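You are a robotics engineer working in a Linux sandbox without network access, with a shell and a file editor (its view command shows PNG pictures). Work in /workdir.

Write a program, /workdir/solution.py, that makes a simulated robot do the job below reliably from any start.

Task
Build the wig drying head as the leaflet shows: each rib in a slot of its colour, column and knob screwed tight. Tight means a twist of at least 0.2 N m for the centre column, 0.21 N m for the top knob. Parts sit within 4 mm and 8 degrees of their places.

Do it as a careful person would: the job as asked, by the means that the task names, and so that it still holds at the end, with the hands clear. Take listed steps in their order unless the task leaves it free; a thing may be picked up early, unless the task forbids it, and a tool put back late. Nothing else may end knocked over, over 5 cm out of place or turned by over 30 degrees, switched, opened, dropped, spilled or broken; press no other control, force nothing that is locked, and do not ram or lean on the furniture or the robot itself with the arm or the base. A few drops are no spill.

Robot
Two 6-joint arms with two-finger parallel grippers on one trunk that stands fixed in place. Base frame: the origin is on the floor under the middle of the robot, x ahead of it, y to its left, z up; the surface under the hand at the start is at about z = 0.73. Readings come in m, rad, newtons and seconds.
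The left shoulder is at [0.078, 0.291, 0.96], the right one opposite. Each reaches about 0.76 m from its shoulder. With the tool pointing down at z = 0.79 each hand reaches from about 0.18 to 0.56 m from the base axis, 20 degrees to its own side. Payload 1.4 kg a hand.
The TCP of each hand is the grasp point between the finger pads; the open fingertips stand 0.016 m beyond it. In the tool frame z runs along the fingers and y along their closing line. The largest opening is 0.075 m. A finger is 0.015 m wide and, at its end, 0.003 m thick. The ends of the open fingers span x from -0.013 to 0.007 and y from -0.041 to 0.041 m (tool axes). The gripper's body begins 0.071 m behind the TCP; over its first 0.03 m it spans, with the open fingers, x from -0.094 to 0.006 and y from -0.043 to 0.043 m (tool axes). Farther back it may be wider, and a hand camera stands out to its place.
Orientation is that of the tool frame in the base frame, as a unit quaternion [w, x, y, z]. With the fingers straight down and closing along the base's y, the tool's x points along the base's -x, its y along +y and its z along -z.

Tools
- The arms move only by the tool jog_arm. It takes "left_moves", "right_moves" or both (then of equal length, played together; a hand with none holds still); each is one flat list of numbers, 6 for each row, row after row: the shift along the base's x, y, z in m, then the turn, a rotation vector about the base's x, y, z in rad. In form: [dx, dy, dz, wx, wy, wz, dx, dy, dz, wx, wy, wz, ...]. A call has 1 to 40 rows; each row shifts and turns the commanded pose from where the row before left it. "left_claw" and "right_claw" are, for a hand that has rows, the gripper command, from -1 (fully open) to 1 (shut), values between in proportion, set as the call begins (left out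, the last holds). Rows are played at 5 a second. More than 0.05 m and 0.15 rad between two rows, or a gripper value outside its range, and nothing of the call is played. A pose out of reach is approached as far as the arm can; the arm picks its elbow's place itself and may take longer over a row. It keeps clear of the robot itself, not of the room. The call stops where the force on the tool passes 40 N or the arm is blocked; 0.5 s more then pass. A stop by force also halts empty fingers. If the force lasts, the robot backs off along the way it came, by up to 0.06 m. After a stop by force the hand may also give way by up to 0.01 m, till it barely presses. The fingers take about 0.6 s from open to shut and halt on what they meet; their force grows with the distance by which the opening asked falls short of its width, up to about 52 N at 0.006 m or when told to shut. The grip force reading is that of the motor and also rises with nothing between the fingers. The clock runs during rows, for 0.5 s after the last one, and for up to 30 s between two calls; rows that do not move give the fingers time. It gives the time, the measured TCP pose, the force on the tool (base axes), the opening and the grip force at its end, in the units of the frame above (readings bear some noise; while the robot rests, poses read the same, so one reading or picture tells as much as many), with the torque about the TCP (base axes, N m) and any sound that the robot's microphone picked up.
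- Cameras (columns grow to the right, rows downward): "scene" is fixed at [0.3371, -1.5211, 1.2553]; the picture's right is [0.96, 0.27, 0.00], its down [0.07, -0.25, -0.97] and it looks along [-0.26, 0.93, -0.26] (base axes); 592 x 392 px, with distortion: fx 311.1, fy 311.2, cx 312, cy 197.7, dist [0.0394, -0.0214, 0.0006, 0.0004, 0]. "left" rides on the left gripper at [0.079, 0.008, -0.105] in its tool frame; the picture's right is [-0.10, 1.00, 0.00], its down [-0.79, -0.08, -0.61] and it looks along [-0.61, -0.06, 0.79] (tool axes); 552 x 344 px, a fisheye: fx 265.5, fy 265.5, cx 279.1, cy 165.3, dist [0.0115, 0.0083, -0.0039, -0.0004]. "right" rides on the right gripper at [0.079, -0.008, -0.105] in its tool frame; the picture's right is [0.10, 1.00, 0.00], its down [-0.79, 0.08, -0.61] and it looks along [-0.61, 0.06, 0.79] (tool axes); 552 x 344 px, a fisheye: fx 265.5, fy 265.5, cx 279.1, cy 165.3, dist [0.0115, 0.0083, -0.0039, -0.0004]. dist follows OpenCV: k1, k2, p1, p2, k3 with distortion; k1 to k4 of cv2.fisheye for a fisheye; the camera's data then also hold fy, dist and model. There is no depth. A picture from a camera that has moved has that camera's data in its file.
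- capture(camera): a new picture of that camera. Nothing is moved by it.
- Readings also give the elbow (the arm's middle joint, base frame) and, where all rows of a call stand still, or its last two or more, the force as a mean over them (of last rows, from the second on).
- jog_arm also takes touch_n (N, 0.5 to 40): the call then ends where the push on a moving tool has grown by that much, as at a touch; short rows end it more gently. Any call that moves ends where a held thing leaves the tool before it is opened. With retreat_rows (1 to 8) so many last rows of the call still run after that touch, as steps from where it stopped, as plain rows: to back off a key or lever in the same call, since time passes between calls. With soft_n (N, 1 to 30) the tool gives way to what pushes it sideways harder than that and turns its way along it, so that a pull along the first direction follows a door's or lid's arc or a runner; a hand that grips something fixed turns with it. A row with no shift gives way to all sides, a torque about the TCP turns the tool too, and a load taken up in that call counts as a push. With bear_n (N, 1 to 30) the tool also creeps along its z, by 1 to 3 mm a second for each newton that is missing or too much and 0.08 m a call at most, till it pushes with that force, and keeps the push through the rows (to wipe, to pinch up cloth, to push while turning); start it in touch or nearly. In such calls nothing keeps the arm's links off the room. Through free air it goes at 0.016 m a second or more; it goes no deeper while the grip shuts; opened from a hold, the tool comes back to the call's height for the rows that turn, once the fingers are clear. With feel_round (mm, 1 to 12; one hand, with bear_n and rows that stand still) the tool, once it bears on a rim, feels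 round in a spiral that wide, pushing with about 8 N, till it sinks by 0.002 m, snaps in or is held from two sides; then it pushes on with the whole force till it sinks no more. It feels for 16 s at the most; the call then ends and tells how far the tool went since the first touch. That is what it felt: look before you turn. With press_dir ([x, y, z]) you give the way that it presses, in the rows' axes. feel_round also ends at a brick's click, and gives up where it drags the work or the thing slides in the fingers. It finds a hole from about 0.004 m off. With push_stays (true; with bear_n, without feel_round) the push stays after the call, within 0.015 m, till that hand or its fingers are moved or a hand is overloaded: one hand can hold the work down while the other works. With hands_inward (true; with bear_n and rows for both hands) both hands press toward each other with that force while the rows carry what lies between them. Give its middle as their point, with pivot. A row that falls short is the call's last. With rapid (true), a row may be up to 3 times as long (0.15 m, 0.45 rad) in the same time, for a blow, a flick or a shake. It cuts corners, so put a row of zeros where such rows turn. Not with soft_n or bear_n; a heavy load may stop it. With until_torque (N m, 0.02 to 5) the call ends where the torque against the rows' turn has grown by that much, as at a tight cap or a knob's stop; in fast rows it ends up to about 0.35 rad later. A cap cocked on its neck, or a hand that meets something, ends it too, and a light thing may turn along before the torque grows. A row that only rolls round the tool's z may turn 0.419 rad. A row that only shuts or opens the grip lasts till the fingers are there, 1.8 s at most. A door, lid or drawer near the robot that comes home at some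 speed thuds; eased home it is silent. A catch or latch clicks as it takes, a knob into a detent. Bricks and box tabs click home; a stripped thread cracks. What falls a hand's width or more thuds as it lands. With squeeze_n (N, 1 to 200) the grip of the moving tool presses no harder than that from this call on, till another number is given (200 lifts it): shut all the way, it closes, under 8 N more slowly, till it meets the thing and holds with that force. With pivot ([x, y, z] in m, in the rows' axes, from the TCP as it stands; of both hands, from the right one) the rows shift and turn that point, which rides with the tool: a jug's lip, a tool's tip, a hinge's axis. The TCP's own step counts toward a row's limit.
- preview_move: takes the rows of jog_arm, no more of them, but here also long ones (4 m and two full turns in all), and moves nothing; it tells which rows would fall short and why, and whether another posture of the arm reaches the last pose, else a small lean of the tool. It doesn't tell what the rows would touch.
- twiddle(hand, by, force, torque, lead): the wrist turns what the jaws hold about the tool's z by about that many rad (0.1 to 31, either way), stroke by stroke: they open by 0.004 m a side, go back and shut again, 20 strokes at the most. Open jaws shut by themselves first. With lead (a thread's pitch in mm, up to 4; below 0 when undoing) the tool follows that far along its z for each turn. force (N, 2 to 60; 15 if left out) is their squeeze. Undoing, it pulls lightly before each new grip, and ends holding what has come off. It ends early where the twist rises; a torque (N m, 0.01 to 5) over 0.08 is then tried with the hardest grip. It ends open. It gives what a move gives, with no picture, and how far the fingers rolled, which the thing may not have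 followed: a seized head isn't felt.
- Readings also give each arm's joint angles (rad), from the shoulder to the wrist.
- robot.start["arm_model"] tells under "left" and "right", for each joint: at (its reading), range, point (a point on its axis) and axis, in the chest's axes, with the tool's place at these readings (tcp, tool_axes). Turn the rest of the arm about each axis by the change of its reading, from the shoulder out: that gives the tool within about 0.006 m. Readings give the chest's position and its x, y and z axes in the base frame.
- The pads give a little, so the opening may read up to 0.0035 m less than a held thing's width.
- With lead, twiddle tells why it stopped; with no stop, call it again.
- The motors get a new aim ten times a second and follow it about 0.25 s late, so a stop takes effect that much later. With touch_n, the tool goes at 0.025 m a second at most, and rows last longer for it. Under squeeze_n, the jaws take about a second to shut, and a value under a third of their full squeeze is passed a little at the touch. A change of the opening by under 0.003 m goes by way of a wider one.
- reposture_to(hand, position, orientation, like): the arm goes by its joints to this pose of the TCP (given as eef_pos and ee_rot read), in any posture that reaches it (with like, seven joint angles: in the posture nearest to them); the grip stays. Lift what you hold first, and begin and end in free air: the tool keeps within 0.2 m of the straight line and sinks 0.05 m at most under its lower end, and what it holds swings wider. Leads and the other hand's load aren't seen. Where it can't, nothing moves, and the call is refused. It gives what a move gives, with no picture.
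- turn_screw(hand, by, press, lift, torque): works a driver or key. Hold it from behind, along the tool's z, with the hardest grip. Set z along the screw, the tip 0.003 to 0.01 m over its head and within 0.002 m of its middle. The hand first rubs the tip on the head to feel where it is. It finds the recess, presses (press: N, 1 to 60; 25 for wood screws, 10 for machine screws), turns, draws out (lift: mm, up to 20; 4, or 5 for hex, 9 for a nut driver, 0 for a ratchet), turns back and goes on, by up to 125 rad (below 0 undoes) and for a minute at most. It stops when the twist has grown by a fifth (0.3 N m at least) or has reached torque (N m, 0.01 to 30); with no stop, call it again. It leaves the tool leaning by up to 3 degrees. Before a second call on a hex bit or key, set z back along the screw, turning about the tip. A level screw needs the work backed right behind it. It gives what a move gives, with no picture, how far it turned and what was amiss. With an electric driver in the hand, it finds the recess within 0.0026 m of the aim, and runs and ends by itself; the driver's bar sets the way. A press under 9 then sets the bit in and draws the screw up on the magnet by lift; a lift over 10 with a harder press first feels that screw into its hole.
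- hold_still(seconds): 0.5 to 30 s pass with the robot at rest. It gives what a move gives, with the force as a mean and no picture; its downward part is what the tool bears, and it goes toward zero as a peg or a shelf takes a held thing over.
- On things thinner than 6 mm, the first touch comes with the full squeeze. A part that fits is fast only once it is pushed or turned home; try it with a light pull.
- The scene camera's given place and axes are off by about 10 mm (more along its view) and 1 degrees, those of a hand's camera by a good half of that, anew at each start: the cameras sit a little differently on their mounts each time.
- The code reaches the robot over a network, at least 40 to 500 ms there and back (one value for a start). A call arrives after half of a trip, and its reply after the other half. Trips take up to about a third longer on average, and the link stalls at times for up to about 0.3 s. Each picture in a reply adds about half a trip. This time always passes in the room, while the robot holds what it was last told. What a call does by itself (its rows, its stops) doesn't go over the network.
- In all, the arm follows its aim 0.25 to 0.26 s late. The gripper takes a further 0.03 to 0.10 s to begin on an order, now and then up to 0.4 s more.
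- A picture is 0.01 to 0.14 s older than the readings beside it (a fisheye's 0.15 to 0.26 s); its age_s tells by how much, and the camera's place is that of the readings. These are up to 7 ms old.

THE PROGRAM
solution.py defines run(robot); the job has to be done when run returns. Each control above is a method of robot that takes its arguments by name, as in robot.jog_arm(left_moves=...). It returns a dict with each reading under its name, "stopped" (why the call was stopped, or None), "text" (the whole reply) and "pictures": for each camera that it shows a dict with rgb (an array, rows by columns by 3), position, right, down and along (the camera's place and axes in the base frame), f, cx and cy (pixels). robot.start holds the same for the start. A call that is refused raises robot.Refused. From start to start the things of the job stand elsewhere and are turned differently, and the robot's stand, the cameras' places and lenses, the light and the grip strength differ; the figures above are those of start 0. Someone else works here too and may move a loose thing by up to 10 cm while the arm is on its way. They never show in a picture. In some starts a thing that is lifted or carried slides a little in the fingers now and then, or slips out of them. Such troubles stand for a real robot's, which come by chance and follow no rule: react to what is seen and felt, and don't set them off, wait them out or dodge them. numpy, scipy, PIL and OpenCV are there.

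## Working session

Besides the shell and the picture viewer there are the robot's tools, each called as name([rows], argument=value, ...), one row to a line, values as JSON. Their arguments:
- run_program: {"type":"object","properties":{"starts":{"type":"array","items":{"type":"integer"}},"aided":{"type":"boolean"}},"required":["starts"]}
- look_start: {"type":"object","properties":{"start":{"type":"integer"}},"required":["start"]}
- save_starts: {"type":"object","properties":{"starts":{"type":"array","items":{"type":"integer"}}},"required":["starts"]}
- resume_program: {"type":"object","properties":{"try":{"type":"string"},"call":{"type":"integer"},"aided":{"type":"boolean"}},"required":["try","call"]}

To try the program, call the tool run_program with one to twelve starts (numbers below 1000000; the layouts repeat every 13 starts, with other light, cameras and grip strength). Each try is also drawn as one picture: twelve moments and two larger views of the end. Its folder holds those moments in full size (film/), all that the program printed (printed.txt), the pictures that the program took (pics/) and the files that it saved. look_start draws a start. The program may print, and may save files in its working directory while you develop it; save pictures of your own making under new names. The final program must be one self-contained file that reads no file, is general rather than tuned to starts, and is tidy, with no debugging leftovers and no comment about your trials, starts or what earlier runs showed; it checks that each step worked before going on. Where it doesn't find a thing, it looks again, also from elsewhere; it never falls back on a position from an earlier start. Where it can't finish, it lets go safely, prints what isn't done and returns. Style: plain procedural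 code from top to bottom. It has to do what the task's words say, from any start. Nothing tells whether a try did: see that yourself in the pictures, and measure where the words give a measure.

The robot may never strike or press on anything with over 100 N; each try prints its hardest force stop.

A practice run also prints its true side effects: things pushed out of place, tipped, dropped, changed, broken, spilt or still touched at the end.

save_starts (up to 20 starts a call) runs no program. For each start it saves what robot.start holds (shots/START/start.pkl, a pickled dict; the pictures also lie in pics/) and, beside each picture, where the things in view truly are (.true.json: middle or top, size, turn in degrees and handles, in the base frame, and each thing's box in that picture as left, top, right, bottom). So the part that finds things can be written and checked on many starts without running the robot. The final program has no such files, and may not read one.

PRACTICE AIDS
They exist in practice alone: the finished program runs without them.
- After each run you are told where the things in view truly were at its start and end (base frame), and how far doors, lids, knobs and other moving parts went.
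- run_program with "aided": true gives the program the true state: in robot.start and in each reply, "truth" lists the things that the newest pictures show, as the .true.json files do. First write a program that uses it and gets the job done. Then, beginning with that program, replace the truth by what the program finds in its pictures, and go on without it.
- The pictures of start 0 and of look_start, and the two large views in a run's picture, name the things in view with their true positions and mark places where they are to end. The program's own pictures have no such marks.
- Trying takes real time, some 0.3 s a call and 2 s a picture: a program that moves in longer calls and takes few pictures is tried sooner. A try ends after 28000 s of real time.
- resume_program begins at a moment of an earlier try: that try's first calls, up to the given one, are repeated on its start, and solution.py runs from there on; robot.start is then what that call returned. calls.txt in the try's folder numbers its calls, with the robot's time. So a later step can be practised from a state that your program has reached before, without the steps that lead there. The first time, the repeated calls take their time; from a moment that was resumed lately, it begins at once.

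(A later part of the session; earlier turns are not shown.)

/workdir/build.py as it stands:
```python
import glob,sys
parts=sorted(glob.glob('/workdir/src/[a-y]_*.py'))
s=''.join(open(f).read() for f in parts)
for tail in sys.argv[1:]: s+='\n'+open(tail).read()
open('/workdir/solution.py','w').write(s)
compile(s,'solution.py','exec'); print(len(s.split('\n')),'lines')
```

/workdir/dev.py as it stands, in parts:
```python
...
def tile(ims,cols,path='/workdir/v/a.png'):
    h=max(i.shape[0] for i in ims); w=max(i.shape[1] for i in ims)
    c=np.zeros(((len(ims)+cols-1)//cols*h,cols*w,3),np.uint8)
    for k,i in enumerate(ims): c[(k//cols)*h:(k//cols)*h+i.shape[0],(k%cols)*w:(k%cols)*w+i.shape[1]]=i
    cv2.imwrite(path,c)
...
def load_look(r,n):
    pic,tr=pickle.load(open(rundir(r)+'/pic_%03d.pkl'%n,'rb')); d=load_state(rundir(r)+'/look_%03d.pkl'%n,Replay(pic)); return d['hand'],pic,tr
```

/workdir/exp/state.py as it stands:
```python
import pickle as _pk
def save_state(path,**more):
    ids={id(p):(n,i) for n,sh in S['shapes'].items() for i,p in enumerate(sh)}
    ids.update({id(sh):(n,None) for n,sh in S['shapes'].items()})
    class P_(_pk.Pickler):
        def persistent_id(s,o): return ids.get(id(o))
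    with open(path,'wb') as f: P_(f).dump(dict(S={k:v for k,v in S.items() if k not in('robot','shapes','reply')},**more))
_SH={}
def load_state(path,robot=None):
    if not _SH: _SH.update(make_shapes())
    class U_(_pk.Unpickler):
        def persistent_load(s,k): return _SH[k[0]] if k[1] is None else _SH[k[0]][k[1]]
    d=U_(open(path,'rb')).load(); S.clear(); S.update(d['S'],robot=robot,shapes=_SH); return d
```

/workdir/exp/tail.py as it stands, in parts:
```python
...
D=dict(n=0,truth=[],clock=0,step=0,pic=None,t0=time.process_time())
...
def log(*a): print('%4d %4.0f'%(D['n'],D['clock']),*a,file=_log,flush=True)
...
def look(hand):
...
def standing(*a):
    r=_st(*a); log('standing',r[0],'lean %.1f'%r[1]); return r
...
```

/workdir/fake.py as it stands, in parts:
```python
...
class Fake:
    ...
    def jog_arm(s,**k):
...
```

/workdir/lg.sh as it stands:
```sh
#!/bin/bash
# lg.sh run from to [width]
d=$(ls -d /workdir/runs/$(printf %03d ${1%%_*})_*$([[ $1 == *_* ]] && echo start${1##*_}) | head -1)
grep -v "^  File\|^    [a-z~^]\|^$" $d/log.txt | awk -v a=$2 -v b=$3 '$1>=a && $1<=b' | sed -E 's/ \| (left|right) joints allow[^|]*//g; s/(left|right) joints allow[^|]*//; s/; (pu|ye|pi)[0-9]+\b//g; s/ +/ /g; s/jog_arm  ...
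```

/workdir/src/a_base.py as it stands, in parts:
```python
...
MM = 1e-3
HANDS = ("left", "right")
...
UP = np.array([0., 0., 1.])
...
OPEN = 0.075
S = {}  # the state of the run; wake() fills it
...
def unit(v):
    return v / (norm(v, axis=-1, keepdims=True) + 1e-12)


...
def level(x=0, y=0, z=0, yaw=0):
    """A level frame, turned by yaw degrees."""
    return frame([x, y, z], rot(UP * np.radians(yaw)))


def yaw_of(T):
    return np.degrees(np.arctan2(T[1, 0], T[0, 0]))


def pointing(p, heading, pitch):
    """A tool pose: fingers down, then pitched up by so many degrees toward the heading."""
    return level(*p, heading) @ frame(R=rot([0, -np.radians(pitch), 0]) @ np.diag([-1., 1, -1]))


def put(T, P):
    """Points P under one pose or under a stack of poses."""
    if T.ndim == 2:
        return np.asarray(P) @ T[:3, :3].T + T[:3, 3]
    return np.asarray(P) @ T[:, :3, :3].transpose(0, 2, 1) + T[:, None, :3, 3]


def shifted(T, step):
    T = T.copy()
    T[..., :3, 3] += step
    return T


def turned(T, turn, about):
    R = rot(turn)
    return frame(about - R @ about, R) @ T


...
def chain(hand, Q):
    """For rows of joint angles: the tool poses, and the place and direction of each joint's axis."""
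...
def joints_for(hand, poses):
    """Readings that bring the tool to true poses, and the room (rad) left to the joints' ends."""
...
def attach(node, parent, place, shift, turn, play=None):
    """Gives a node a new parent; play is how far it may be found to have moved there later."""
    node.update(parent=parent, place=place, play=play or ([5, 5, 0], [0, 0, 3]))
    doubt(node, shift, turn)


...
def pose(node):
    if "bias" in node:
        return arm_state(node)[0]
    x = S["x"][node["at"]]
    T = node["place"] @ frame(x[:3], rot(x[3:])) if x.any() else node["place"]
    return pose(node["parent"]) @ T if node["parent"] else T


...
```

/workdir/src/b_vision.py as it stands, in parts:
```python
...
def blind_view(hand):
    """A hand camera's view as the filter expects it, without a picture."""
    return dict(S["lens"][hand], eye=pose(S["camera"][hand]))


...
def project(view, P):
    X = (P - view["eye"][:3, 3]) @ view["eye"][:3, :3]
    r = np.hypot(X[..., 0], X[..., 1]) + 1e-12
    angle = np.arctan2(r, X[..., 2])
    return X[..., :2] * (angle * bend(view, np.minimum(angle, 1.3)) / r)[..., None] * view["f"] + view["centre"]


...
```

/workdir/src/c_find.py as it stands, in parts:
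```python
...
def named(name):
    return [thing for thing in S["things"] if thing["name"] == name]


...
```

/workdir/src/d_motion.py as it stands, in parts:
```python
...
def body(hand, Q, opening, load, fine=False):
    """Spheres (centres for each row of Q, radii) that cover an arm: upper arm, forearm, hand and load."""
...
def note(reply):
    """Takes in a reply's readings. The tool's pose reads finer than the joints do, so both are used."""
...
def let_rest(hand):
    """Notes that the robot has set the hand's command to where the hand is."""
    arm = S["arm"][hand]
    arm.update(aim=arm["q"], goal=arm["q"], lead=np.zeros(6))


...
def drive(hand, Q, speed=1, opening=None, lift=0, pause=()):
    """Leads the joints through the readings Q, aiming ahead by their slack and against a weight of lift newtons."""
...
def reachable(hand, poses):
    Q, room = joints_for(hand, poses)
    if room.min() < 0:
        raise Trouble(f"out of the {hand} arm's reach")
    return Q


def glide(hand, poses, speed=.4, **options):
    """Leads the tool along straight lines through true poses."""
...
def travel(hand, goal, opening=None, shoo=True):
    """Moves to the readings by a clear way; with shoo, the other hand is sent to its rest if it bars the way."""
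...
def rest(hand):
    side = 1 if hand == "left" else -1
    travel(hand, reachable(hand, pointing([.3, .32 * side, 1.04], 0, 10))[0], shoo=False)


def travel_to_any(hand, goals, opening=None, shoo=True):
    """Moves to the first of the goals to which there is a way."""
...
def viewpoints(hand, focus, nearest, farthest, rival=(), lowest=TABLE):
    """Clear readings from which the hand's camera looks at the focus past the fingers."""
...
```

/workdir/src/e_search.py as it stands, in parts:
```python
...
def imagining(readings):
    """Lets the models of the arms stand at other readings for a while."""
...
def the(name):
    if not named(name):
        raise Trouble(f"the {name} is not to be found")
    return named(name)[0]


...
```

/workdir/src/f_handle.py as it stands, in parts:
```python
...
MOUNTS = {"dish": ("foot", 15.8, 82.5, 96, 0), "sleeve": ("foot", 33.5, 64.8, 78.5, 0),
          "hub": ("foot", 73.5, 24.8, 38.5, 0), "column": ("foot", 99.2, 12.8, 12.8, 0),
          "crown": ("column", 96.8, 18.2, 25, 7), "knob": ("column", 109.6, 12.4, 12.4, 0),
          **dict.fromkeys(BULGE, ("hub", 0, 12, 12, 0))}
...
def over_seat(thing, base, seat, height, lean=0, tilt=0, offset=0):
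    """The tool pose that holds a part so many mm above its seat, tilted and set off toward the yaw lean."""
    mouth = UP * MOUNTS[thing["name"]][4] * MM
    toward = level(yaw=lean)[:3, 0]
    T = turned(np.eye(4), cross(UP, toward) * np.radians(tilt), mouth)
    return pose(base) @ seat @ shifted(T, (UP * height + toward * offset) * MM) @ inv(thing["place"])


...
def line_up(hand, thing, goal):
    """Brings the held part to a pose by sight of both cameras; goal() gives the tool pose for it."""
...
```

```bash
cd /workdir && cat > exp/cfg.py <<'E'
UNTIL=0
LOAD='/workdir/runs/019_start9/end.pkl'
def resume(d):
    hand='right'; thing=the('column'); base=the('foot'); arm=S['arm'][hand]
    T=inv(pose(base))@pose(thing); seat=level(z=MOUNTS['column'][1]*MM,yaw=yaw_of(T))
    log('q',arm['q'],'place',inv(thing['place'])[:3,3]*1e3, thing['place'][:3,2]*100)
    glide(hand,[over_seat(thing,base,seat,12.8-6)],.1); standing(thing,base,seat)
    look('left'); standing(thing,base,seat)
    rest('left')
    q=arm['goal'].copy(); q[5]=-1.9; drive(hand,[q]); standing(thing,base,seat)
    q=q.copy(); q[5]=1.9; drive(hand,[q]); standing(thing,base,seat)
    T=pose(S['tool'][hand])
    glide(hand,[shifted(T,UP*.008)],.1); standing(thing,base,seat)
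    glide(hand,[shifted(T,-UP*.003)],.1); standing(thing,base,seat)
    for k in range(3):
        r=S['robot'].twiddle(hand=hand,by=31,lead=1.25,torque=.3); note(r); let_rest(hand); standing(thing,base,seat); log(r['text'],arm['q'])
        look('left'); log([ (t['name'],t['centre']) for t in D['truth'] if 'column' in t['name']])
E
python3 build.py exp/tail.py
```

```text
1789 lines
```

resume_program(try="019_start9", call=163, aided=true)

```text
start 9: the program ran to its end; ended at 325 s after 13 calls; force stops 0; side effects: none; picture: runs/020_start9/film.png
truly, at the start (base frame, m): iron foot middle [0.47, 0.065, 0.786], turned -55.0 degrees; drip dish middle [0.254, 0.158, 0.739], turned -55.0 degrees; neck sleeve middle [0.252, 0.342, 0.75], turned -27.0 degrees; slotted hub middle [0.481, -0.171, 0.743], turned -55.0 degrees; narrow rib middle [0.35, 0.315, 0.8], turned 3.0 degrees; medium rib middle [0.351, 0.406, 0.8], turned 3.0 degrees; wide rib middle [0.358, 0.361, 0.8], turned 3.0 degrees; medium rib middle [0.357, 0.271, 0.8], turned 3.0 degrees; narrow rib middle [0.664, -0.11, 0.8], turned 58.0 degrees; medium rib middle [0.629, -0.082, 0.8], turned 58.0 degrees; wide rib middle [0.746, -0.149, 0.8], turned 58.0 degrees; medium rib middle [0.705, -0.129, 0.8], turned 58.0 degrees; crown ring middle [0.726, -0.301, 0.736], turned -61.0 degrees; centre column middle [0.523, -0.32, 0.791], turned -47.0 degrees; top knob middle [0.193, 0.327, 0.739], turned -45.0 degrees; rib holder middle [0.357, 0.338, 0.739], turned -87.0 degrees
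truly, at the end (base frame, m): iron foot middle [0.311, 0.049, 0.786], turned -67.0 degrees; drip dish middle [0.312, 0.049, 0.755], turned -155.0 degrees; neck sleeve middle [0.311, 0.049, 0.784], turned -92.0 degrees; slotted hub middle [0.311, 0.049, 0.817], turned -67.0 degrees; narrow rib middle [0.35, 0.315, 0.8], turned 3.0 degrees; medium rib middle [0.351, 0.406, 0.8], turned 3.0 degrees; wide rib middle [0.358, 0.361, 0.8], turned 3.0 degrees; medium rib middle [0.357, 0.271, 0.8], turned 3.0 degrees; narrow rib middle [0.664, -0.11, 0.8], turned 58.0 degrees; medium rib middle [0.629, -0.082, 0.8], turned 58.0 degrees; wide rib middle [0.746, -0.149, 0.8], turned 58.0 degrees; medium rib middle [0.705, -0.129, 0.8], turned 58.0 degrees; crown ring middle [0.726, -0.301, 0.736], turned -61.0 degrees; centre column middle [0.19, 0.05, 0.058], turned -167.0 degrees; top knob middle [0.193, 0.327, 0.739], turned -45.0 degrees; rib holder middle [0.357, 0.338, 0.739], turned -87.0 degrees
```

```bash
cd /workdir && ./lg.sh 20 60 190 420
```

```text
 163 0 q [0.9 0.6 1.2 1.3 1.6 1.7] place [ 0.3 0.2 92.7] [ -0. 1.3 -100. ]
 164 272 r 4 [307.6 52. 935.2] F [4.4 2.6 8.7] op 23.9 
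 164 272 standing [ 1.5 0.1 12.6] lean 0.3
 165 272 look l fing 86; dish 55 e[ 2 -3 0]; hub 77 e[ 2 -3 0]; colu 65 e[-0 -2 -1]; crow 78 e[-3 -9 1]; hold 92
 165 272 standing [ 1.6 0. 12.8] lean 0.3
 165 272 > rest left
 166 277 l 16 [ 292.6 320.6 1038.2] F [ 0.1 -0.8 -2.4] op 74.9 
 167 282 r 26 [375.3 3.2 922.5] F [-5.3 -4.7 -1.8] op 23.9 
 167 282 standing [ 1.9 81.5 0.9] lean 0.7
 168 288 r 27 [300.9 49.4 934.2] F [ 0.3 1.4 -0.8] op 23.9 
 168 288 standing [12.5 -6.3 12. ] lean 3.6
 169 290 r 5 [301.3 50.1 945.2] F [-2.3 -2.2 -3. ] op 23.9 
 169 290 standing [11.4 -6.9 23. ] lean 3.6
 170 292 r 6 [299.7 49.6 935.9] F [2.8 4. 7.1] op 23.9 
 170 292 standing [13.1 -7. 13.7] lean 3.5
 171 316 twiddle r 0 [298.4 45.5 927.9] F [0.5 0.5 0.8] op 0.0 the grip shut on nothing heard: thud, thud | fingers rolled: 0.017 | strokes: 1 | stopped: the grip shut on nothing
 171 316 standing [19.5 -5.2 5.8] lean 4.6
 171 316 clock: 316.3
 172 316 look l fing 77; dish 89 e[ 2 -3 0]; hold 94 e[ 4 -3 0]; hub 84 e[ 2 -3 0]; crow 87 e[-3 -9 1]; hold 96
 172 316 [('centre column', [0.19, 0.05, 0.058])]
 173 321 twiddle r 0 [298.4 45.5 927.8] F [0.3 0.3 1.3] op 0.0 the jaws are shut, and hold nothing fingers rolled: 0.0 | strokes: 0 | stopped: the jaws are shut, and hold nothing
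 173 321 standing [19.5 -5.1 5.8] lean 4.7
 173 321 clock: 320.6
 174 321 look l fing 77; dish 91 e[ 1 -3 0]; hold 92 e[ 4 -3 0]; hub 86 e[ 2 -3 0]; crow 87 e[-3 -9 1]; hold 96
 174 321 [('centre column', [0.19, 0.05, 0.058])]
 175 324 twiddle r 0 [298.4 45.4 927.8] F [1.2 0.9 0.9] op 0.0 the jaws are shut, and hold nothing fingers rolled: 0.0 | strokes: 0 | stopped: the jaws are shut, and hold nothing
 175 324 standing [19.6 -5. 5.8] lean 4.7
 175 324 clock: 324.3
 176 324 look l fing 76; foot 33 e[ 2 -3 -0]; dish 89 e[ 1 -3 0]; hold 92 e[ 4 -4 0]; hub 87 e[ 2 -3 0]; crow 88 e[-3 -9 1]; hold 95
 176 324 [('centre column', [0.19, 0.05, 0.058])]
```

View /workdir/runs/020_start9/film.png

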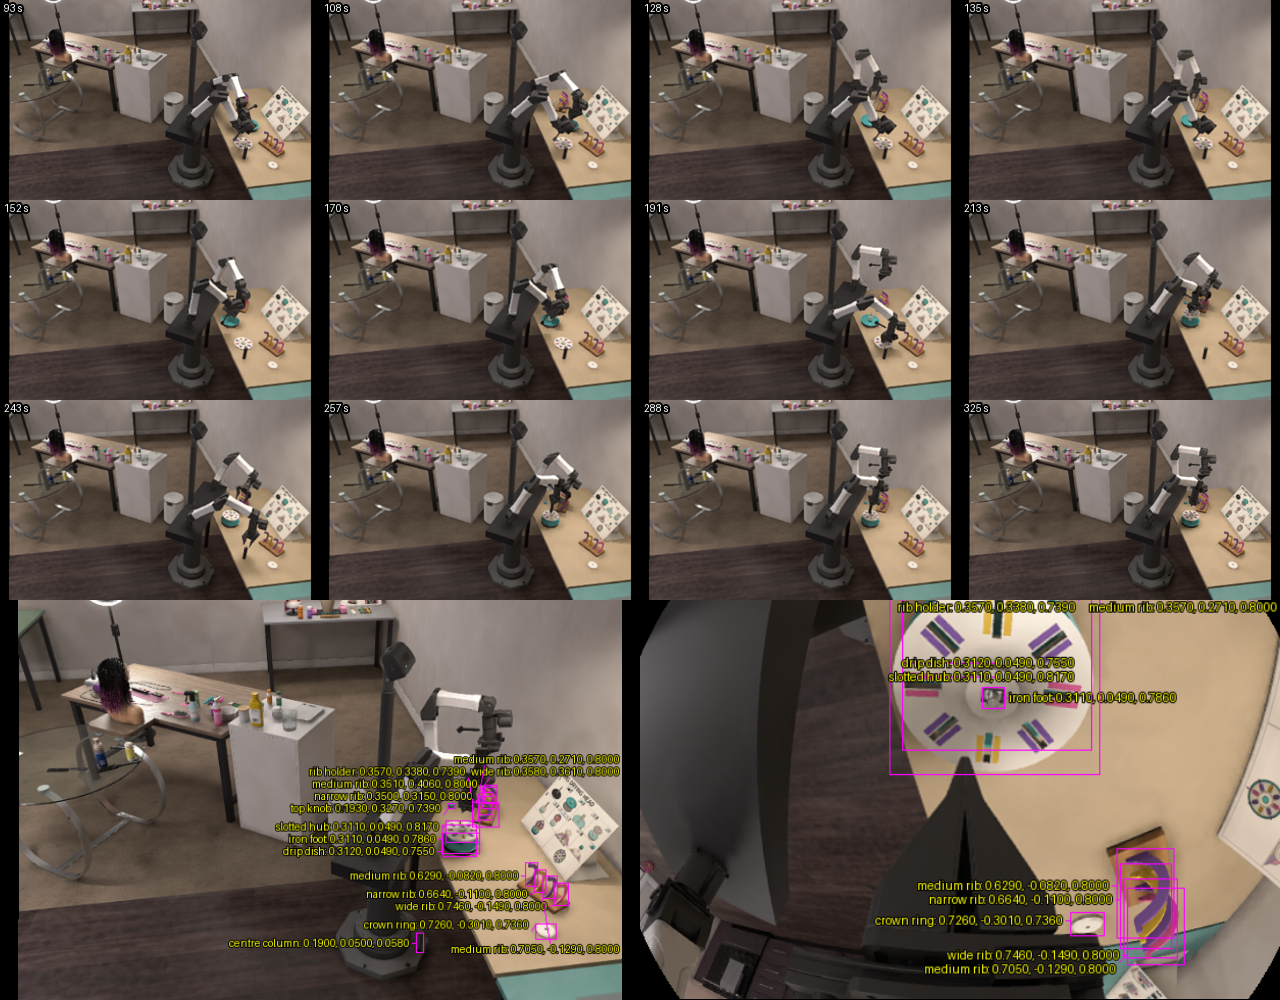

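```bash
cd /workdir && cat > exp/cfg.py <<'E'
UNTIL=0
LOAD='/workdir/runs/019_start9/end.pkl'
def resume(d):
    hand='right'; thing=the('column'); base=the('foot'); arm=S['arm'][hand]
    T=inv(pose(base))@pose(thing); seat=level(z=MOUNTS['column'][1]*MM,yaw=yaw_of(T))
    at=lambda h,yaw: over_seat(thing,base,seat@level(yaw=yaw),12.8+h)
    glide(hand,[at(8,y) for y in range(0,151,15)],.5); standing(thing,base,seat); log(arm['q'])
    line_up(hand,thing,lambda: at(3,150)); standing(thing,base,seat)
    glide(hand,[at(-4,150)],.1); standing(thing,base,seat)
    for y in range(135,-1,-15):
        glide(hand,[at(-4,y)],.4); standing(thing,base,seat)
    look('left'); standing(thing,base,seat)
    glide(hand,[at(8,0)],.1); standing(thing,base,seat)
    glide(hand,[at(-3,0)],.1); standing(thing,base,seat)
    look('left'); standing(thing,base,seat)
E
python3 build.py exp/tail.py
```

```text
1789 lines
```

resume_program(try="019_start9", call=163, aided=true)

```text
start 9: the program ran to its end; ended at 320 s after 31 calls; force stops 0; side effects: dh column is still touched; picture: runs/021_start9/film.png
truly, at the start (base frame, m): iron foot middle [0.47, 0.065, 0.786], turned -55.0 degrees; drip dish middle [0.254, 0.158, 0.739], turned -55.0 degrees; neck sleeve middle [0.252, 0.342, 0.75], turned -27.0 degrees; slotted hub middle [0.481, -0.171, 0.743], turned -55.0 degrees; narrow rib middle [0.35, 0.315, 0.8], turned 3.0 degrees; medium rib middle [0.351, 0.406, 0.8], turned 3.0 degrees; wide rib middle [0.358, 0.361, 0.8], turned 3.0 degrees; medium rib middle [0.357, 0.271, 0.8], turned 3.0 degrees; narrow rib middle [0.664, -0.11, 0.8], turned 58.0 degrees; medium rib middle [0.629, -0.082, 0.8], turned 58.0 degrees; wide rib middle [0.746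, -0.149, 0.8], turned 58.0 degrees; medium rib middle [0.705, -0.129, 0.8], turned 58.0 degrees; crown ring middle [0.726, -0.301, 0.736], turned -61.0 degrees; centre column middle [0.523, -0.32, 0.791], turned -47.0 degrees; top knob middle [0.193, 0.327, 0.739], turned -45.0 degrees; rib holder middle [0.357, 0.338, 0.739], turned -87.0 degrees
truly, at the end (base frame, m): iron foot middle [0.311, 0.049, 0.786], turned -67.0 degrees; drip dish middle [0.312, 0.049, 0.755], turned -155.0 degrees; slotted hub middle [0.312, 0.049, 0.817], turned -67.0 degrees; narrow rib middle [0.35, 0.315, 0.8], turned 3.0 degrees; medium rib middle [0.351, 0.406, 0.8], turned 3.0 degrees; wide rib middle [0.358, 0.361, 0.8], turned 3.0 degrees; medium rib middle [0.357, 0.271, 0.8], turned 3.0 degrees; narrow rib middle [0.664, -0.11, 0.8], turned 58.0 degrees; medium rib middle [0.629, -0.082, 0.8], turned 58.0 degrees; wide rib middle [0.746, -0.149, 0.8], turned 58.0 degrees; medium rib middle [0.705, -0.129, 0.8], turned 58.0 degrees; crown ring middle [0.726, -0.301, 0.736], turned -61.0 degrees; centre column middle [0.311, 0.047, 0.904], turned -175.0 degrees; top knob middle [0.193, 0.327, 0.739], turned -45.0 degrees; rib holder middle [0.357, 0.338, 0.739], turned -87.0 degrees; leaflet middle [0.716, 0.235, 0.863], turned -55.0 degrees
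```

```bash
cd /workdir && ./lg.sh 21 60 220 150
```

```text
 164 279 r 40 [312.2 52.4 940.6] F [ 1.7 3.2 -0.3] op 23.9 
 165 280 r 1 [313.5 53.2 940.3] F [3. 4.7 0.6] op 23.9 
 165 280 standing [-2.4 0.7 19.1] lean 0.2
 165 280 [ 1. 0.8 0.8 1.5 1.6 -0.7]
 165 280 > line_up right column
 166 281 r 4 [311. 52. 935.8] F [2.7 5.5 0.4] op 23.9 
 167 283 r 4 [311.5 52.2 935.5] F [3. 3.5 1.9] op 23.9 
 168 284 r 4 [311.4 52.1 935.7] F [2.5 6.7 1.8] op 23.9 
 169 284 look l fing 80; dish 48 e[ 2 -3 0]; hub 75 e[ 2 -3 0]; colu 69 e[ 2 -3 1]; crow 78 e[-3 -8 1]; hold 95
 170 284 look r fing 69; dish 67 e[ 2 -3 0]; hold 98 e[ 8 -4 0]; hub 88 e[ 2 -3 0]; colu 88 e[ 3 -5 -1]
 171 287 r 4 [313. 52.3 941.2] F [3.5 5. 0.9] op 23.9 
 172 289 r 4 [312.6 51.7 934.8] F [3.1 6.6 0. ] op 23.9 
 173 290 r 4 [312.8 52.8 940.3] F [ 2.7 5. -0.2] op 23.9 
 174 290 look l fing 81; dish 95 e[ 2 -3 0]; hub 91 e[ 2 -3 0]; colu 77 e[ 1 -4 -1]; crow 75 e[-3 -8 1]; hold 95
 175 290 look r fing 68; dish 72 e[ 2 -3 0]; hold 95 e[ 8 -3 0]; hub 84 e[ 2 -3 0]; colu 71 e[ 2 -2 -1]
 176 294 r 4 [315.4 48.6 939.3] F [3.1 6. 0.2] op 23.9 
 177 295 r 4 [314.6 49.5 937.4] F [3.6 5.5 1.6] op 23.9 
 178 295 look l fing 82; dish 99 e[ 2 -3 0]; hub 93 e[ 2 -3 0]; colu 69 e[ 1 -2 -2]; crow 73 e[-3 -8 1]; hold 95
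 179 295 look r fing 68; dish 74 e[ 2 -3 0]; hold 98 e[ 9 -3 0]; hub 86 e[ 2 -3 0]; colu 74 e[ 1 -2 -2]
 179 295 standing [ 0.7 -0.1 13.8] lean 0.3
 180 298 r 3 [314. 50.8 934. ] F [2.9 3.9 0.5] op 23.9 
 180 298 standing [-0.4 -0.6 10.4] lean 0.3
 181 300 r 6 [314.8 47.1 936.3] F [-3.8 -3.5 -3.3] op 23.9 
 181 300 standing [ 0.8 2.4 12.6] lean 0.3
 182 301 r 6 [316.4 50.9 935.8] F [-4. -4.5 -2.4] op 23.9 
 182 301 standing [-5.5 1.8 12. ] lean 1.0
 183 303 r 6 [313.6 48.9 935.6] F [-0.5 -0.2 -0.8] op 23.9 
 183 303 standing [-3.4 1. 11.8] lean 0.9
 184 305 r 6 [313.7 47.6 936.1] F [6.4 7.1 2.8] op 23.9 
 184 305 standing [-3.4 3.6 12.2] lean 1.1
 185 307 r 6 [310.6 48.5 935.8] F [3.7 5.2 0.5] op 23.9 
 185 307 standing [-2.7 0.5 11.7] lean 0.8
 186 309 r 6 [310.6 48.1 935.8] F [1.9 4.1 1.5] op 23.9 
 186 309 standing [-2.3 2.8 11.6] lean 0.8
 187 311 r 6 [309.4 48.1 936.1] F [1.6 0.7 0.3] op 23.9 
 187 311 standing [-1.5 3.1 11.7] lean 0.7
 188 313 r 6 [308.1 49. 936.3] F [3.7 5.8 1.9] op 23.9 
 188 313 standing [-1.2 2.7 11.8] lean 0.7
 189 315 r 6 [306.7 51.8 935.9] F [ 0.9 0.8 -0.2] op 23.9 
 189 315 standing [-1.3 1. 11.2] lean 0.5
 190 317 r 6 [306. 52.9 936.5] F [3.2 3. 0.9] op 23.9 
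 190 317 standing [-0.9 0.3 11.6] lean 0.3
 191 317 look l fing 82; dish 95 e[ 2 -3 0]; hub 91 e[ 2 -3 0]; colu 81 e[ 3 -1 1]; crow 77 e[-3 -8 1]; hold 96
 191 317 standing [-1.3 1.4 14.7] lean 0.7
 192 319 r 4 [307. 51.9 944.3] F [-1.7 -1.3 -1.9] op 23.9 
 192 319 standing [-0.8 2.6 22.5] lean 0.4
 193 320 r 4 [304.8 53.2 935.9] F [3. 2.7 5.8] op 23.9 
 193 320 standing [-0.6 -0.2 14.1] lean 0.3
 194 320 look l fing 87; dish 95 e[ 2 -3 0]; hub 91 e[ 2 -3 0]; colu 82 e[ 3 -1 1]; crow 75 e[-3 -8 1]; hold 95
 194 320 standing [-0.7 0. 14.6] lean 0.4
```

```bash
cd /workdir && cat > exp/cfg.py <<'E'
UNTIL=0
LOAD='/workdir/runs/019_start9/end.pkl'
def resume(d):
    hand='right'; thing=the('column'); base=the('foot'); arm=S['arm'][hand]
    glide(hand,[shifted(pose(S['tool'][hand]),UP*.02)])
    travel(hand,reachable(hand,pointing([.42,-.16,1.02],70,80))[0])
    T=pose(thing); p=T[:3,3]
    Q=viewpoints('left',p,.15,.19,lowest=.85)
    def facing(q):
        with imagining({'left':q}): return unit(pose(S['camera']['left'])[:3,3]-p)@T[:3,2]
    Q=sorted(Q,key=facing); log([facing(q) for q in Q[:3]])
    travel_to_any('left',Q,OPEN); look('left')
    p=put(pose(base),[0,0,.105])
    Q=viewpoints('left',p,.15,.18,lowest=.8)
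    travel_to_any('left',Q,OPEN); look('left')
E
python3 build.py exp/tail.py
```

```text
1789 lines
```

resume_program(try="019_start9", call=163, aided=true)

```text
start 9: the program ran to its end; ended at 282 s after 6 calls; force stops 0; side effects: dh column is still touched; picture: runs/022_start9/film.png
truly, at the start (base frame, m): iron foot middle [0.47, 0.065, 0.786], turned -55.0 degrees; drip dish middle [0.254, 0.158, 0.739], turned -55.0 degrees; neck sleeve middle [0.252, 0.342, 0.75], turned -27.0 degrees; slotted hub middle [0.481, -0.171, 0.743], turned -55.0 degrees; narrow rib middle [0.35, 0.315, 0.8], turned 3.0 degrees; medium rib middle [0.351, 0.406, 0.8], turned 3.0 degrees; wide rib middle [0.358, 0.361, 0.8], turned 3.0 degrees; medium rib middle [0.357, 0.271, 0.8], turned 3.0 degrees; narrow rib middle [0.664, -0.11, 0.8], turned 58.0 degrees; medium rib middle [0.629, -0.082, 0.8], turned 58.0 degrees; wide rib middle [0.746, -0.149, 0.8], turned 58.0 degrees; medium rib middle [0.705, -0.129, 0.8], turned 58.0 degrees; crown ring middle [0.726, -0.301, 0.736], turned -61.0 degrees; centre column middle [0.523, -0.32, 0.791], turned -47.0 degrees; top knob middle [0.193, 0.327, 0.739], turned -45.0 degrees; rib holder middle [0.357, 0.338, 0.739], turned -87.0 degrees
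truly, at the end (base frame, m): iron foot middle [0.311, 0.049, 0.786], turned -67.0 degrees; drip dish middle [0.312, 0.049, 0.755], turned -155.0 degrees; neck sleeve middle [0.311, 0.049, 0.784], turned -92.0 degrees; slotted hub middle [0.312, 0.049, 0.817], turned -67.0 degrees; narrow rib middle [0.35, 0.315, 0.8], turned 3.0 degrees; medium rib middle [0.351, 0.406, 0.8], turned 3.0 degrees; wide rib middle [0.358, 0.361, 0.8], turned 3.0 degrees; medium rib middle [0.357, 0.271, 0.8], turned 3.0 degrees; narrow rib middle [0.664, -0.11, 0.8], turned 58.0 degrees; medium rib middle [0.629, -0.082, 0.8], turned 58.0 degrees; wide rib middle [0.746, -0.149, 0.8], turned 58.0 degrees; medium rib middle [0.705, -0.129, 0.8], turned 58.0 degrees; crown ring middle [0.726, -0.301, 0.736], turned -61.0 degrees; centre column middle [0.429, -0.128, 1.014], turned -28.0 degrees; top knob middle [0.193, 0.327, 0.739], turned -45.0 degrees; rib holder middle [0.357, 0.338, 0.739], turned -87.0 degrees
```

```bash
cd /workdir && ./lg.sh 22 60 220 150; cat > cr.py <<'E'
"""cr.py run n:thing:x,y,z ... -> zoomed crops"""
exec(open('dev.py').read())
ims=[]
for a in sys.argv[2:]:
    n,name,p,*w=a.split(':'); w=int(w[0]) if w else 50
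    hand,pic,tr=load_look(sys.argv[1],int(n)); v=blind_view(hand)
    t=S['held'][name] if name in HANDS else named(name)[0]
    u,vv=project(v,put(pose(t),np.array([eval(p)])*MM))[0]
    im=cv2.getRectSubPix(np.ascontiguousarray(pic['rgb'][:,:,::-1]),(2*w,2*w),(float(u),float(vv)))
    im=cv2.resize(im,(560,560),interpolation=cv2.INTER_CUBIC)[::-1,::-1]
    ims.append((255*(im/255.)**.55).astype(np.uint8))
tile(ims,min(len(ims),3))
E
ls runs/022_start9/pic_*
```

```text
 164 272 r 2 [307.7 52. 958.6] F [-3.2 -3.2 -2.9] op 23.9 
 165 276 r 20 [ 419.4 -155.2 1020. ] F [ 2.9 0.1 -0.1] op 23.9 
 165 276 [np.float64(-0.9494854486433231), np.float64(-0.9419890326358872), np.float64(-0.9182823952297418)]
 166 279 l 7 [ 429.2 -11.9 1058.4] F [-4. 2.2 -0.9] op 74.6 
 167 279 look l fing 69; colu 44 e[ 1 -4 -1]
 168 282 l 7 [293.4 44. 907.1] F [ 3.1 -0.3 -1.1] op 74.6 
 169 282 look l fing 75; hub 89 e[ 2 -3 0]; crow 83 e[-3 -9 1]; hold 89 e[-1 -8 0]
runs/022_start9/pic_167.pkl
runs/022_start9/pic_169.pkl
```

```bash
cd /workdir && python3 cr.py 22 167:column:0,0,0:45 169:foot:0,0,105:40
```

```text
(no output)
```

View /workdir/v/a.png

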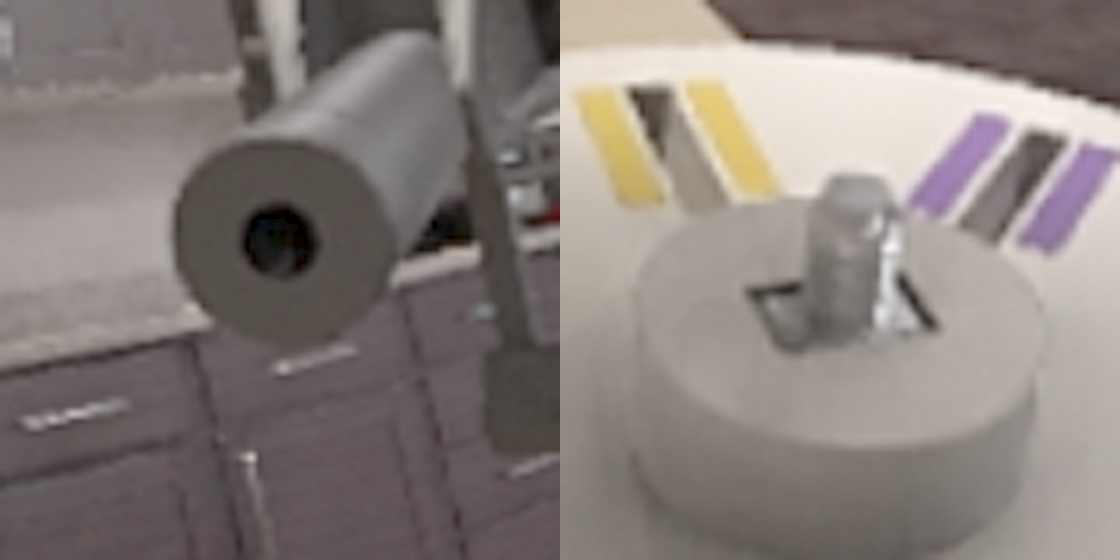

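```bash
cd /workdir && cat > exp/cfg.py <<'E'
UNTIL=0
LOAD='/workdir/runs/019_start9/end.pkl'
def resume(d):
    hand='right'; thing=the('column'); base=the('foot'); arm=S['arm'][hand]; R=S['robot']
    T=inv(pose(base))@pose(thing); seat=level(z=MOUNTS['column'][1]*MM,yaw=yaw_of(T))
    at=lambda h,yaw: over_seat(thing,base,seat@level(yaw=yaw),12.8+h)
    def st(): standing(thing,base,seat); log([t['foot_top_z']+t['centre'][:2] for t in D['truth'] if 'column' in t['name'] or 'hub' in t['name']])
    travel(hand,reachable(hand,at(12,150))[0]); look('left'); look(hand)
    line_up(hand,thing,lambda: at(3,150)); st()
    glide(hand,[at(-5,150)],.1); look('left'); st()
    note(R.jog_arm(right_moves=[0]*6*3,bear_n=6,feel_round=4)); look('left'); st()
    note(R.jog_arm(right_moves=[0,0,0,0,0,-.14]*18,bear_n=6)); look('left'); st()
    let_rest(hand)
    glide(hand,[shifted(pose(S['tool'][hand]),UP*.01)],.1); look('left'); st()
E
python3 build.py exp/tail.py
```

```text
1789 lines
```

resume_program(try="019_start9", call=163, aided=true)

```text
start 9: the program ran to its end; ended at 318 s after 25 calls; force stops 0; side effects: dh column is still touched; picture: runs/023_start9/film.png
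truly, at the start (base frame, m): iron foot middle [0.47, 0.065, 0.786], turned -55.0 degrees; drip dish middle [0.254, 0.158, 0.739], turned -55.0 degrees; neck sleeve middle [0.252, 0.342, 0.75], turned -27.0 degrees; slotted hub middle [0.481, -0.171, 0.743], turned -55.0 degrees; narrow rib middle [0.35, 0.315, 0.8], turned 3.0 degrees; medium rib middle [0.351, 0.406, 0.8], turned 3.0 degrees; wide rib middle [0.358, 0.361, 0.8], turned 3.0 degrees; medium rib middle [0.357, 0.271, 0.8], turned 3.0 degrees; narrow rib middle [0.664, -0.11, 0.8], turned 58.0 degrees; medium rib middle [0.629, -0.082, 0.8], turned 58.0 degrees; wide rib middle [0.746, -0.149, 0.8], turned 58.0 degrees; medium rib middle [0.705, -0.129, 0.8], turned 58.0 degrees; crown ring middle [0.726, -0.301, 0.736], turned -61.0 degrees; centre column middle [0.523, -0.32, 0.791], turned -47.0 degrees; top knob middle [0.193, 0.327, 0.739], turned -45.0 degrees; rib holder middle [0.357, 0.338, 0.739], turned -87.0 degrees
truly, at the end (base frame, m): iron foot middle [0.311, 0.049, 0.786], turned -67.0 degrees; drip dish middle [0.312, 0.049, 0.755], turned -155.0 degrees; slotted hub middle [0.312, 0.049, 0.817], turned -67.0 degrees; narrow rib middle [0.35, 0.315, 0.8], turned 3.0 degrees; medium rib middle [0.351, 0.406, 0.8], turned 3.0 degrees; wide rib middle [0.358, 0.361, 0.8], turned 3.0 degrees; medium rib middle [0.357, 0.271, 0.8], turned 3.0 degrees; narrow rib middle [0.664, -0.11, 0.8], turned 58.0 degrees; medium rib middle [0.629, -0.082, 0.8], turned 58.0 degrees; wide rib middle [0.746, -0.149, 0.8], turned 58.0 degrees; medium rib middle [0.705, -0.129, 0.8], turned 58.0 degrees; crown ring middle [0.726, -0.301, 0.736], turned -61.0 degrees; centre column middle [0.311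, 0.049, 0.896], turned -28.0 degrees; top knob middle [0.193, 0.327, 0.739], turned -45.0 degrees; rib holder middle [0.357, 0.338, 0.739], turned -87.0 degrees; leaflet middle [0.716, 0.235, 0.863], turned -55.0 degrees
```

```bash
cd /workdir && ./lg.sh 23 60 220 330 | sed -E 's/(crow|hold|dish|fing) [0-9]+( e\[[^]]*\])?;? ?//g'
```

```text
 164 277 r 25 [310.3 51.4 938.3] F [1. 2.3 0.2] op 23.9 
 165 277 look l hub 76 e[ 2 -3 0]; colu 63 e[ 2 -1 1]; 
 166 277 look r hub 86 e[ 2 -3 0]; colu 89 e[ 1 -4 -0]
 166 277 > line_up right column
 167 280 r 5 [310.8 53.8 936. ] F [0.6 1.5 0.6] op 23.9 
 168 281 r 4 [310.6 53.4 936.5] F [3.2 5.3 1.6] op 23.9 
 169 283 r 4 [311.5 52.7 936.2] F [3.1 6.6 0.6] op 23.9 
 170 283 look l hub 92 e[ 1 -3 0]; colu 74 e[ 3 -5 -0]; 
 171 283 look r hub 89 e[ 2 -3 0]; colu 88 e[ 3 -4 0]
 172 286 r 4 [312.9 53. 939.6] F [4.1 5.9 1.7] op 23.9 
 173 287 r 4 [313.3 52.5 939.3] F [ 0.7 2.2 -0.9] op 23.9 
 174 287 look l hub 91 e[ 1 -3 0]; colu 64 e[ 3 -4 -0]; 
 175 287 look r hub 85 e[ 1 -3 0]; colu 88 e[ 3 -4 0]
 176 290 r 4 [312.5 51.8 935.5] F [3. 5.7 1.1] op 23.9 
 177 292 r 4 [311.9 52.7 942. ] F [2.9 4.8 0.9] op 23.9 
 178 293 r 4 [312.6 52. 936.6] F [ 0.2 2.2 -0.6] op 23.9 
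 179 293 look l hub 92 e[ 1 -2 0]; colu 66 e[ 2 -3 -0]; 
 180 293 look r hub 89 e[ 1 -2 0]; colu 82 e[ 2 -4 -0]
 180 293 standing [ 0.6 0.3 14.5] lean 0.2
 180 293 [[0.804, 0.83, 0.312, 0.049], [0.843, 0.966, 0.311, 0.049]]
 181 296 r 2 [313.6 52.3 931.4] F [1.3 3.3 0.9] op 23.9 
 182 296 look l hub 95 e[ 1 -2 0]; colu 70 e[ 2 -4 1]; 
 182 296 standing [-0.4 1.1 9.5] lean 0.1
 182 296 [[0.804, 0.83, 0.312, 0.049], [0.838, 0.961, 0.312, 0.05]]
 183 314 r 3 [311.7 52.5 926.7] F [-3. -4.8 3.9] op 23.9 right hand out of reach, approached as far as the arm can: row 3 (row 3: the arm would meet the robot's body; short by 0.0 m and 0.0 rad)| the right tool went since the first touch: [-0.0001, -0.0001, -0.0001]
 184 314 look l hub 94 e[ 1 -2 0]; colu 69 e[ 1 -2 -1]; 
 184 314 standing [-2.2 -1.1 4.9] lean 1.7
 184 314 [[0.804, 0.83, 0.312, 0.049], [0.835, 0.957, 0.311, 0.049]]
 185 316 r 18 [311.4 52.3 926.7] F [ 0.5 -0.7 5.3] op 23.9 right hand out of reach, approached as far as the arm can: row 1 (row 1: the arm would meet the robot's body; short by 0.0 m and 0.087 rad)
 186 316 look l hub 94 e[ 1 -2 0]; colu 71 e[ 1 -2 -1]; 
 186 316 standing [-2.2 -0.9 5. ] lean 1.9
 186 316 [[0.804, 0.83, 0.312, 0.049], [0.835, 0.957, 0.311, 0.049]]
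 187 318 r 4 [311.9 52.3 927.1] F [-3.7 -6.5 -1.7] op 23.9 
 188 318 look l hub 97 e[ 1 -2 0]; colu 76 e[ 1 -3 -0]; 
 188 318 standing [-1.3 -0.3 5.7] lean 1.2
 188 318 [[0.804, 0.83, 0.312, 0.049], [0.835, 0.957, 0.311, 0.049]]
```

```bash
cd /workdir && cat > exp/cfg.py <<'E'
UNTIL=0
LOAD='/workdir/runs/023_start9/end.pkl'
def resume(d):
    hand='right'; thing=the('column'); base=the('foot'); arm=S['arm'][hand]; R=S['robot']
    T=inv(pose(base))@pose(thing); seat=level(z=MOUNTS['column'][1]*MM,yaw=yaw_of(T))
    def st(): standing(thing,base,seat); log([t['foot_top_z']+t['centre'][:2]+[t['yaw']] for t in D['truth'] if 'column' in t['name'] or 'hub' in t['name']],arm['q'])
    glide(hand,[over_seat(thing,base,seat,3)],.1); st()
    for k in range(4):
        r=R.twiddle(hand=hand,by=12,lead=1.25,torque=.3); note(r); let_rest(hand); log([k for k in r if not k.startswith(('left_','right_'))]); log(r['text'].split('\n')[-6:])
        S['held'][hand]=None; attach(thing,base,seat,2,2,play=(4,3)); look('left'); st()
        if r['stopped']: break
E
python3 build.py exp/tail.py
```

```text
1789 lines
```

resume_program(try="023_start9", call=188, aided=true)

```text
start 9: the program ran to its end; ended at 322 s after 3 calls; force stops 0; side effects: dh column is still touched; picture: runs/024_start9/film.png
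truly, at the start (base frame, m): iron foot middle [0.47, 0.065, 0.786], turned -55.0 degrees; drip dish middle [0.254, 0.158, 0.739], turned -55.0 degrees; neck sleeve middle [0.252, 0.342, 0.75], turned -27.0 degrees; slotted hub middle [0.481, -0.171, 0.743], turned -55.0 degrees; narrow rib middle [0.35, 0.315, 0.8], turned 3.0 degrees; medium rib middle [0.351, 0.406, 0.8], turned 3.0 degrees; wide rib middle [0.358, 0.361, 0.8], turned 3.0 degrees; medium rib middle [0.357, 0.271, 0.8], turned 3.0 degrees; narrow rib middle [0.664, -0.11, 0.8], turned 58.0 degrees; medium rib middle [0.629, -0.082, 0.8], turned 58.0 degrees; wide rib middle [0.746, -0.149, 0.8], turned 58.0 degrees; medium rib middle [0.705, -0.129, 0.8], turned 58.0 degrees; crown ring middle [0.726, -0.301, 0.736], turned -61.0 degrees; centre column middle [0.523, -0.32, 0.791], turned -47.0 degrees; top knob middle [0.193, 0.327, 0.739], turned -45.0 degrees; rib holder middle [0.357, 0.338, 0.739], turned -87.0 degrees
truly, at the end (base frame, m): iron foot middle [0.311, 0.049, 0.786], turned -67.0 degrees; drip dish middle [0.312, 0.049, 0.755], turned -155.0 degrees; slotted hub middle [0.312, 0.049, 0.817], turned -67.0 degrees; narrow rib middle [0.35, 0.315, 0.8], turned 3.0 degrees; medium rib middle [0.351, 0.406, 0.8], turned 3.0 degrees; wide rib middle [0.358, 0.361, 0.8], turned 3.0 degrees; medium rib middle [0.357, 0.271, 0.8], turned 3.0 degrees; narrow rib middle [0.664, -0.11, 0.8], turned 58.0 degrees; medium rib middle [0.629, -0.082, 0.8], turned 58.0 degrees; wide rib middle [0.746, -0.149, 0.8], turned 58.0 degrees; medium rib middle [0.705, -0.129, 0.8], turned 58.0 degrees; crown ring middle [0.726, -0.301, 0.736], turned -61.0 degrees; centre column middle [0.311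, 0.049, 0.896], turned -28.0 degrees; top knob middle [0.193, 0.327, 0.739], turned -45.0 degrees; rib holder middle [0.357, 0.338, 0.739], turned -87.0 degrees; leaflet middle [0.716, 0.235, 0.863], turned -55.0 degrees
```

```bash
cd /workdir && ./lg.sh 24 60 220 530 | sed -E 's/(crow|hold|dish|fing) [0-9]+( e\[[^]]*\])?;? ?//g'
```

```text
 189 320 r 4 [313.2 51.6 926.8] F [-3.6 -6. 2.2] op 23.9 
 189 320 standing [ 1.4 -0.4 5.4] lean 0.8
 189 320 [] [ 1. 0.8 0.9 1.4 1.6 -0.7]
 190 321 twiddle r 0 [312.9 51.8 926.9] F [-0.9 -1.1 4.9] op 24.4 the wrist has no room to roll fingers rolled: 0.0 | strokes: 0 | stopped: the wrist has no room to roll
 190 321 ['stopped', 'text', 'clock', 'chest position', 'chest axes', 'fingers rolled', 'strokes', 'truth', 'pictures']
 190 321 ['right_elbow: [0.1754, -0.1208, 1.1429]', 'chest position: [-0.0004, 0.0002, 0.9599]', 'chest axes: [[1.0, 0.0, 0.0001], [0.0, 1.0, 0.0], [-0.0001, 0.0, 1.0]]', 'fingers rolled: 0.0', 'strokes: 0', 'stopped: the wrist has no room to roll']
 191 321 look l hub 94 e[ 1 -2 0]; colu 78 e[ 1 -3 -6]; 
 191 321 standing [ 0.3 -0.4 0. ] lean 1.1
 191 321 [[0.804, 0.83, 0.312, 0.049, -67.0], [0.835, 0.957, 0.311, 0.049, -28.0]] [ 1. 0.8 0.9 1.4 1.6 -0.7]
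```

```bash
cd /workdir && cat > w4.py <<'E'
exec(open('dev.py').read())
load_state('runs/024_start9/end.pkl'); h='right'; a=S['arm'][h]; q=a['q']; print(q)
T,J,A=chain(h,q[None]); print(T[0]); print(J[0]*1e3)
c,r=body(h,q,.024,np.zeros((0,3)))
ahead=c[0]; plate=norm(np.maximum(np.abs(ahead-[0,0,.83])-[.165,.43,.027],0),axis=-1)-r
print(np.argsort(plate)[:5],np.sort(plate)[:5]); pole=np.hypot(c[0,:,0],c[0,:,1])-r-.05; print(np.argsort(pole)[:5],np.sort(pole)[:5])
for dz in (.01,0,-.01,-.02):
    for yaw in (20,0,-20,-60,-100,-150,-180):
        U=shifted(turned(pose(S['tool'][h]),UP*np.radians(yaw),pose(S['tool'][h])[:3,3]),UP*dz); Q,room=joints_for(h,U); print(dz,yaw,Q[0],room)
    if dz==0: break
print(S['arm']['left']['q'])
E
python3 w4.py; grep -n "robot's body" -r runs/*/printed.txt | cut -c1-250 | head
```

```text
[ 1.    0.81  0.9   1.41  1.56 -0.67]
[[ 0.11 -0.99  0.    0.31]
 [-0.99 -0.11  0.03  0.05]
 [-0.03 -0.   -1.    0.93]
 [ 0.    0.    0.    1.  ]]
[[  59.58 -299.82  919.  ]
 [  70.31 -282.92  959.9 ]
 [ 172.56 -122.11 1142.62]
 [ 307.2    89.64 1168.28]
 [ 329.29  124.37 1095.21]
 [ 308.16   92.07 1059.01]]
[0 1 2 3 4] [-0.01  0.04  0.06  0.09  0.11]
[ 9 10 11  8  7] [0.12 0.12 0.13 0.13 0.13]
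0.01 20 [0.88 0.52 1.36 1.18 1.33 0.13] [-1.]
0.01 0 [ 1.    0.81  0.85  1.46  1.56 -0.67] [0.08]
0.01 -20 [ 0.98  0.86  0.77  1.49  1.56 -0.35] [0.05]
0.01 -60 [0.92 0.85 0.79 1.48 1.56 0.29] [0.06]
0.01 -100 [0.87 0.74 0.98 1.4  1.56 0.94] [0.14]
0.01 -150 [0.86 0.57 1.26 1.29 1.57 1.8 ] [0.24]
0.01 -180 [0.88 0.49 1.38 1.25 1.57 2.13] [-1.]
0 20 [0.88 0.53 1.39 1.14 1.33 0.13] [-1.]
0 0 [ 1.    0.81  0.9   1.41  1.56 -0.67] [0.13]
0 -20 [ 0.98  0.85  0.83  1.44  1.56 -0.35] [0.1]
0 -60 [0.92 0.84 0.85 1.43 1.56 0.29] [0.1]
0 -100 [0.87 0.73 1.03 1.35 1.56 0.94] [0.18]
0 -150 [0.86 0.57 1.3  1.25 1.57 1.8 ] [0.26]
0 -180 [0.88 0.49 1.42 1.22 1.57 2.13] [-1.]
[ 0.08  0.05  2.08  1.1   0.65 -1.8 ]
runs/008_start0/printed.txt:30:29  left t 32.8 p [0.2557 0.1563 0.7634] d [ 1.7 -1.7  7.4] [-0.5 -0.4  0.3] F [0.6, -0.6, 2.3] T [0.03, 0.07, 0.01] op 0.0747 0.1  left hand out of reach, approached as far as the arm can: row 3 (row 3: the arm would m
runs/008_start0/printed.txt:31:30 settle left t 33.7 p [0.2549 0.1565 0.7623] d [ 2.4 -3.  18.4] [-0.7 -0.7  0.6] F [-0.2, -0.5, 1.9] T [0.0, 0.04, 0.03] op 0.0747 0.1  left hand out of reach, approached as far as the arm can: row 1 (row 1: the arm w
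runs/008_start0/printed.txt:32:31 settle left t 34.6 p [0.2549 0.1566 0.7623] d [ 3.2 -4.3 29.4] [-0.9 -0.9  0.9] F [0.2, -0.4, 1.5] T [0.01, 0.0, 0.02] op 0.0747 0.0  left hand out of reach, approached as far as the arm can: row 1 (row 1: the arm wo
runs/008_start0/printed.txt:52:51  left t 68.3 p [0.1786 0.4191 0.8795] d [1.600e+00 1.000e-01 1.245e+02] [ 0.5 -0.6  0.2] F [0.6, 0.9, 1.6] T [-0.04, 0.0, 0.0] op 0.0749 0.1  left hand out of reach, approached as far as the arm can: row 3 (row 3: th
runs/008_start0/printed.txt:53:52 settle left t 69.2 p [0.1785 0.419  0.8794] d [2.900e+00 1.000e-01 2.418e+02] [ 1.  -1.2  0.3] F [0.2, 0.3, 1.7] T [-0.03, 0.03, -0.01] op 0.0749 0.0  left hand out of reach, approached as far as the arm can: row 1 (
runs/008_start0/printed.txt:54:53 settle left t 70.1 p [0.1785 0.419  0.8794] d [4.300e+00 1.000e-01 3.592e+02] [ 1.4 -1.8  0.4] F [0.7, -0.7, 2.0] T [-0.04, 0.06, -0.05] op 0.0749 0.1  left hand out of reach, approached as far as the arm can: row 1 
runs/009_start1/printed.txt:1:{'stopped': None, 'text': "left hand would fall short: row 1 (row 1: the arm would meet the robot's body; short by 0.02 m and 0.087 rad; no clear posture reaches the last pose from here; it does with the tool turned by [
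runs/009_start2/printed.txt:1:{'stopped': None, 'text': "left hand would fall short: row 1 (row 1: the arm would meet the robot's body; short by 0.128 m and 0.314 rad; no clear posture reaches the last pose from here; it does with the tool turned by 
runs/009_start3/printed.txt:1:{'stopped': None, 'text': "left hand would fall short: row 1 (row 1: the arm would meet the robot's body; short by 0.094 m and 0.262 rad; no clear posture reaches the last pose from here; it does with the tool turned by 
```

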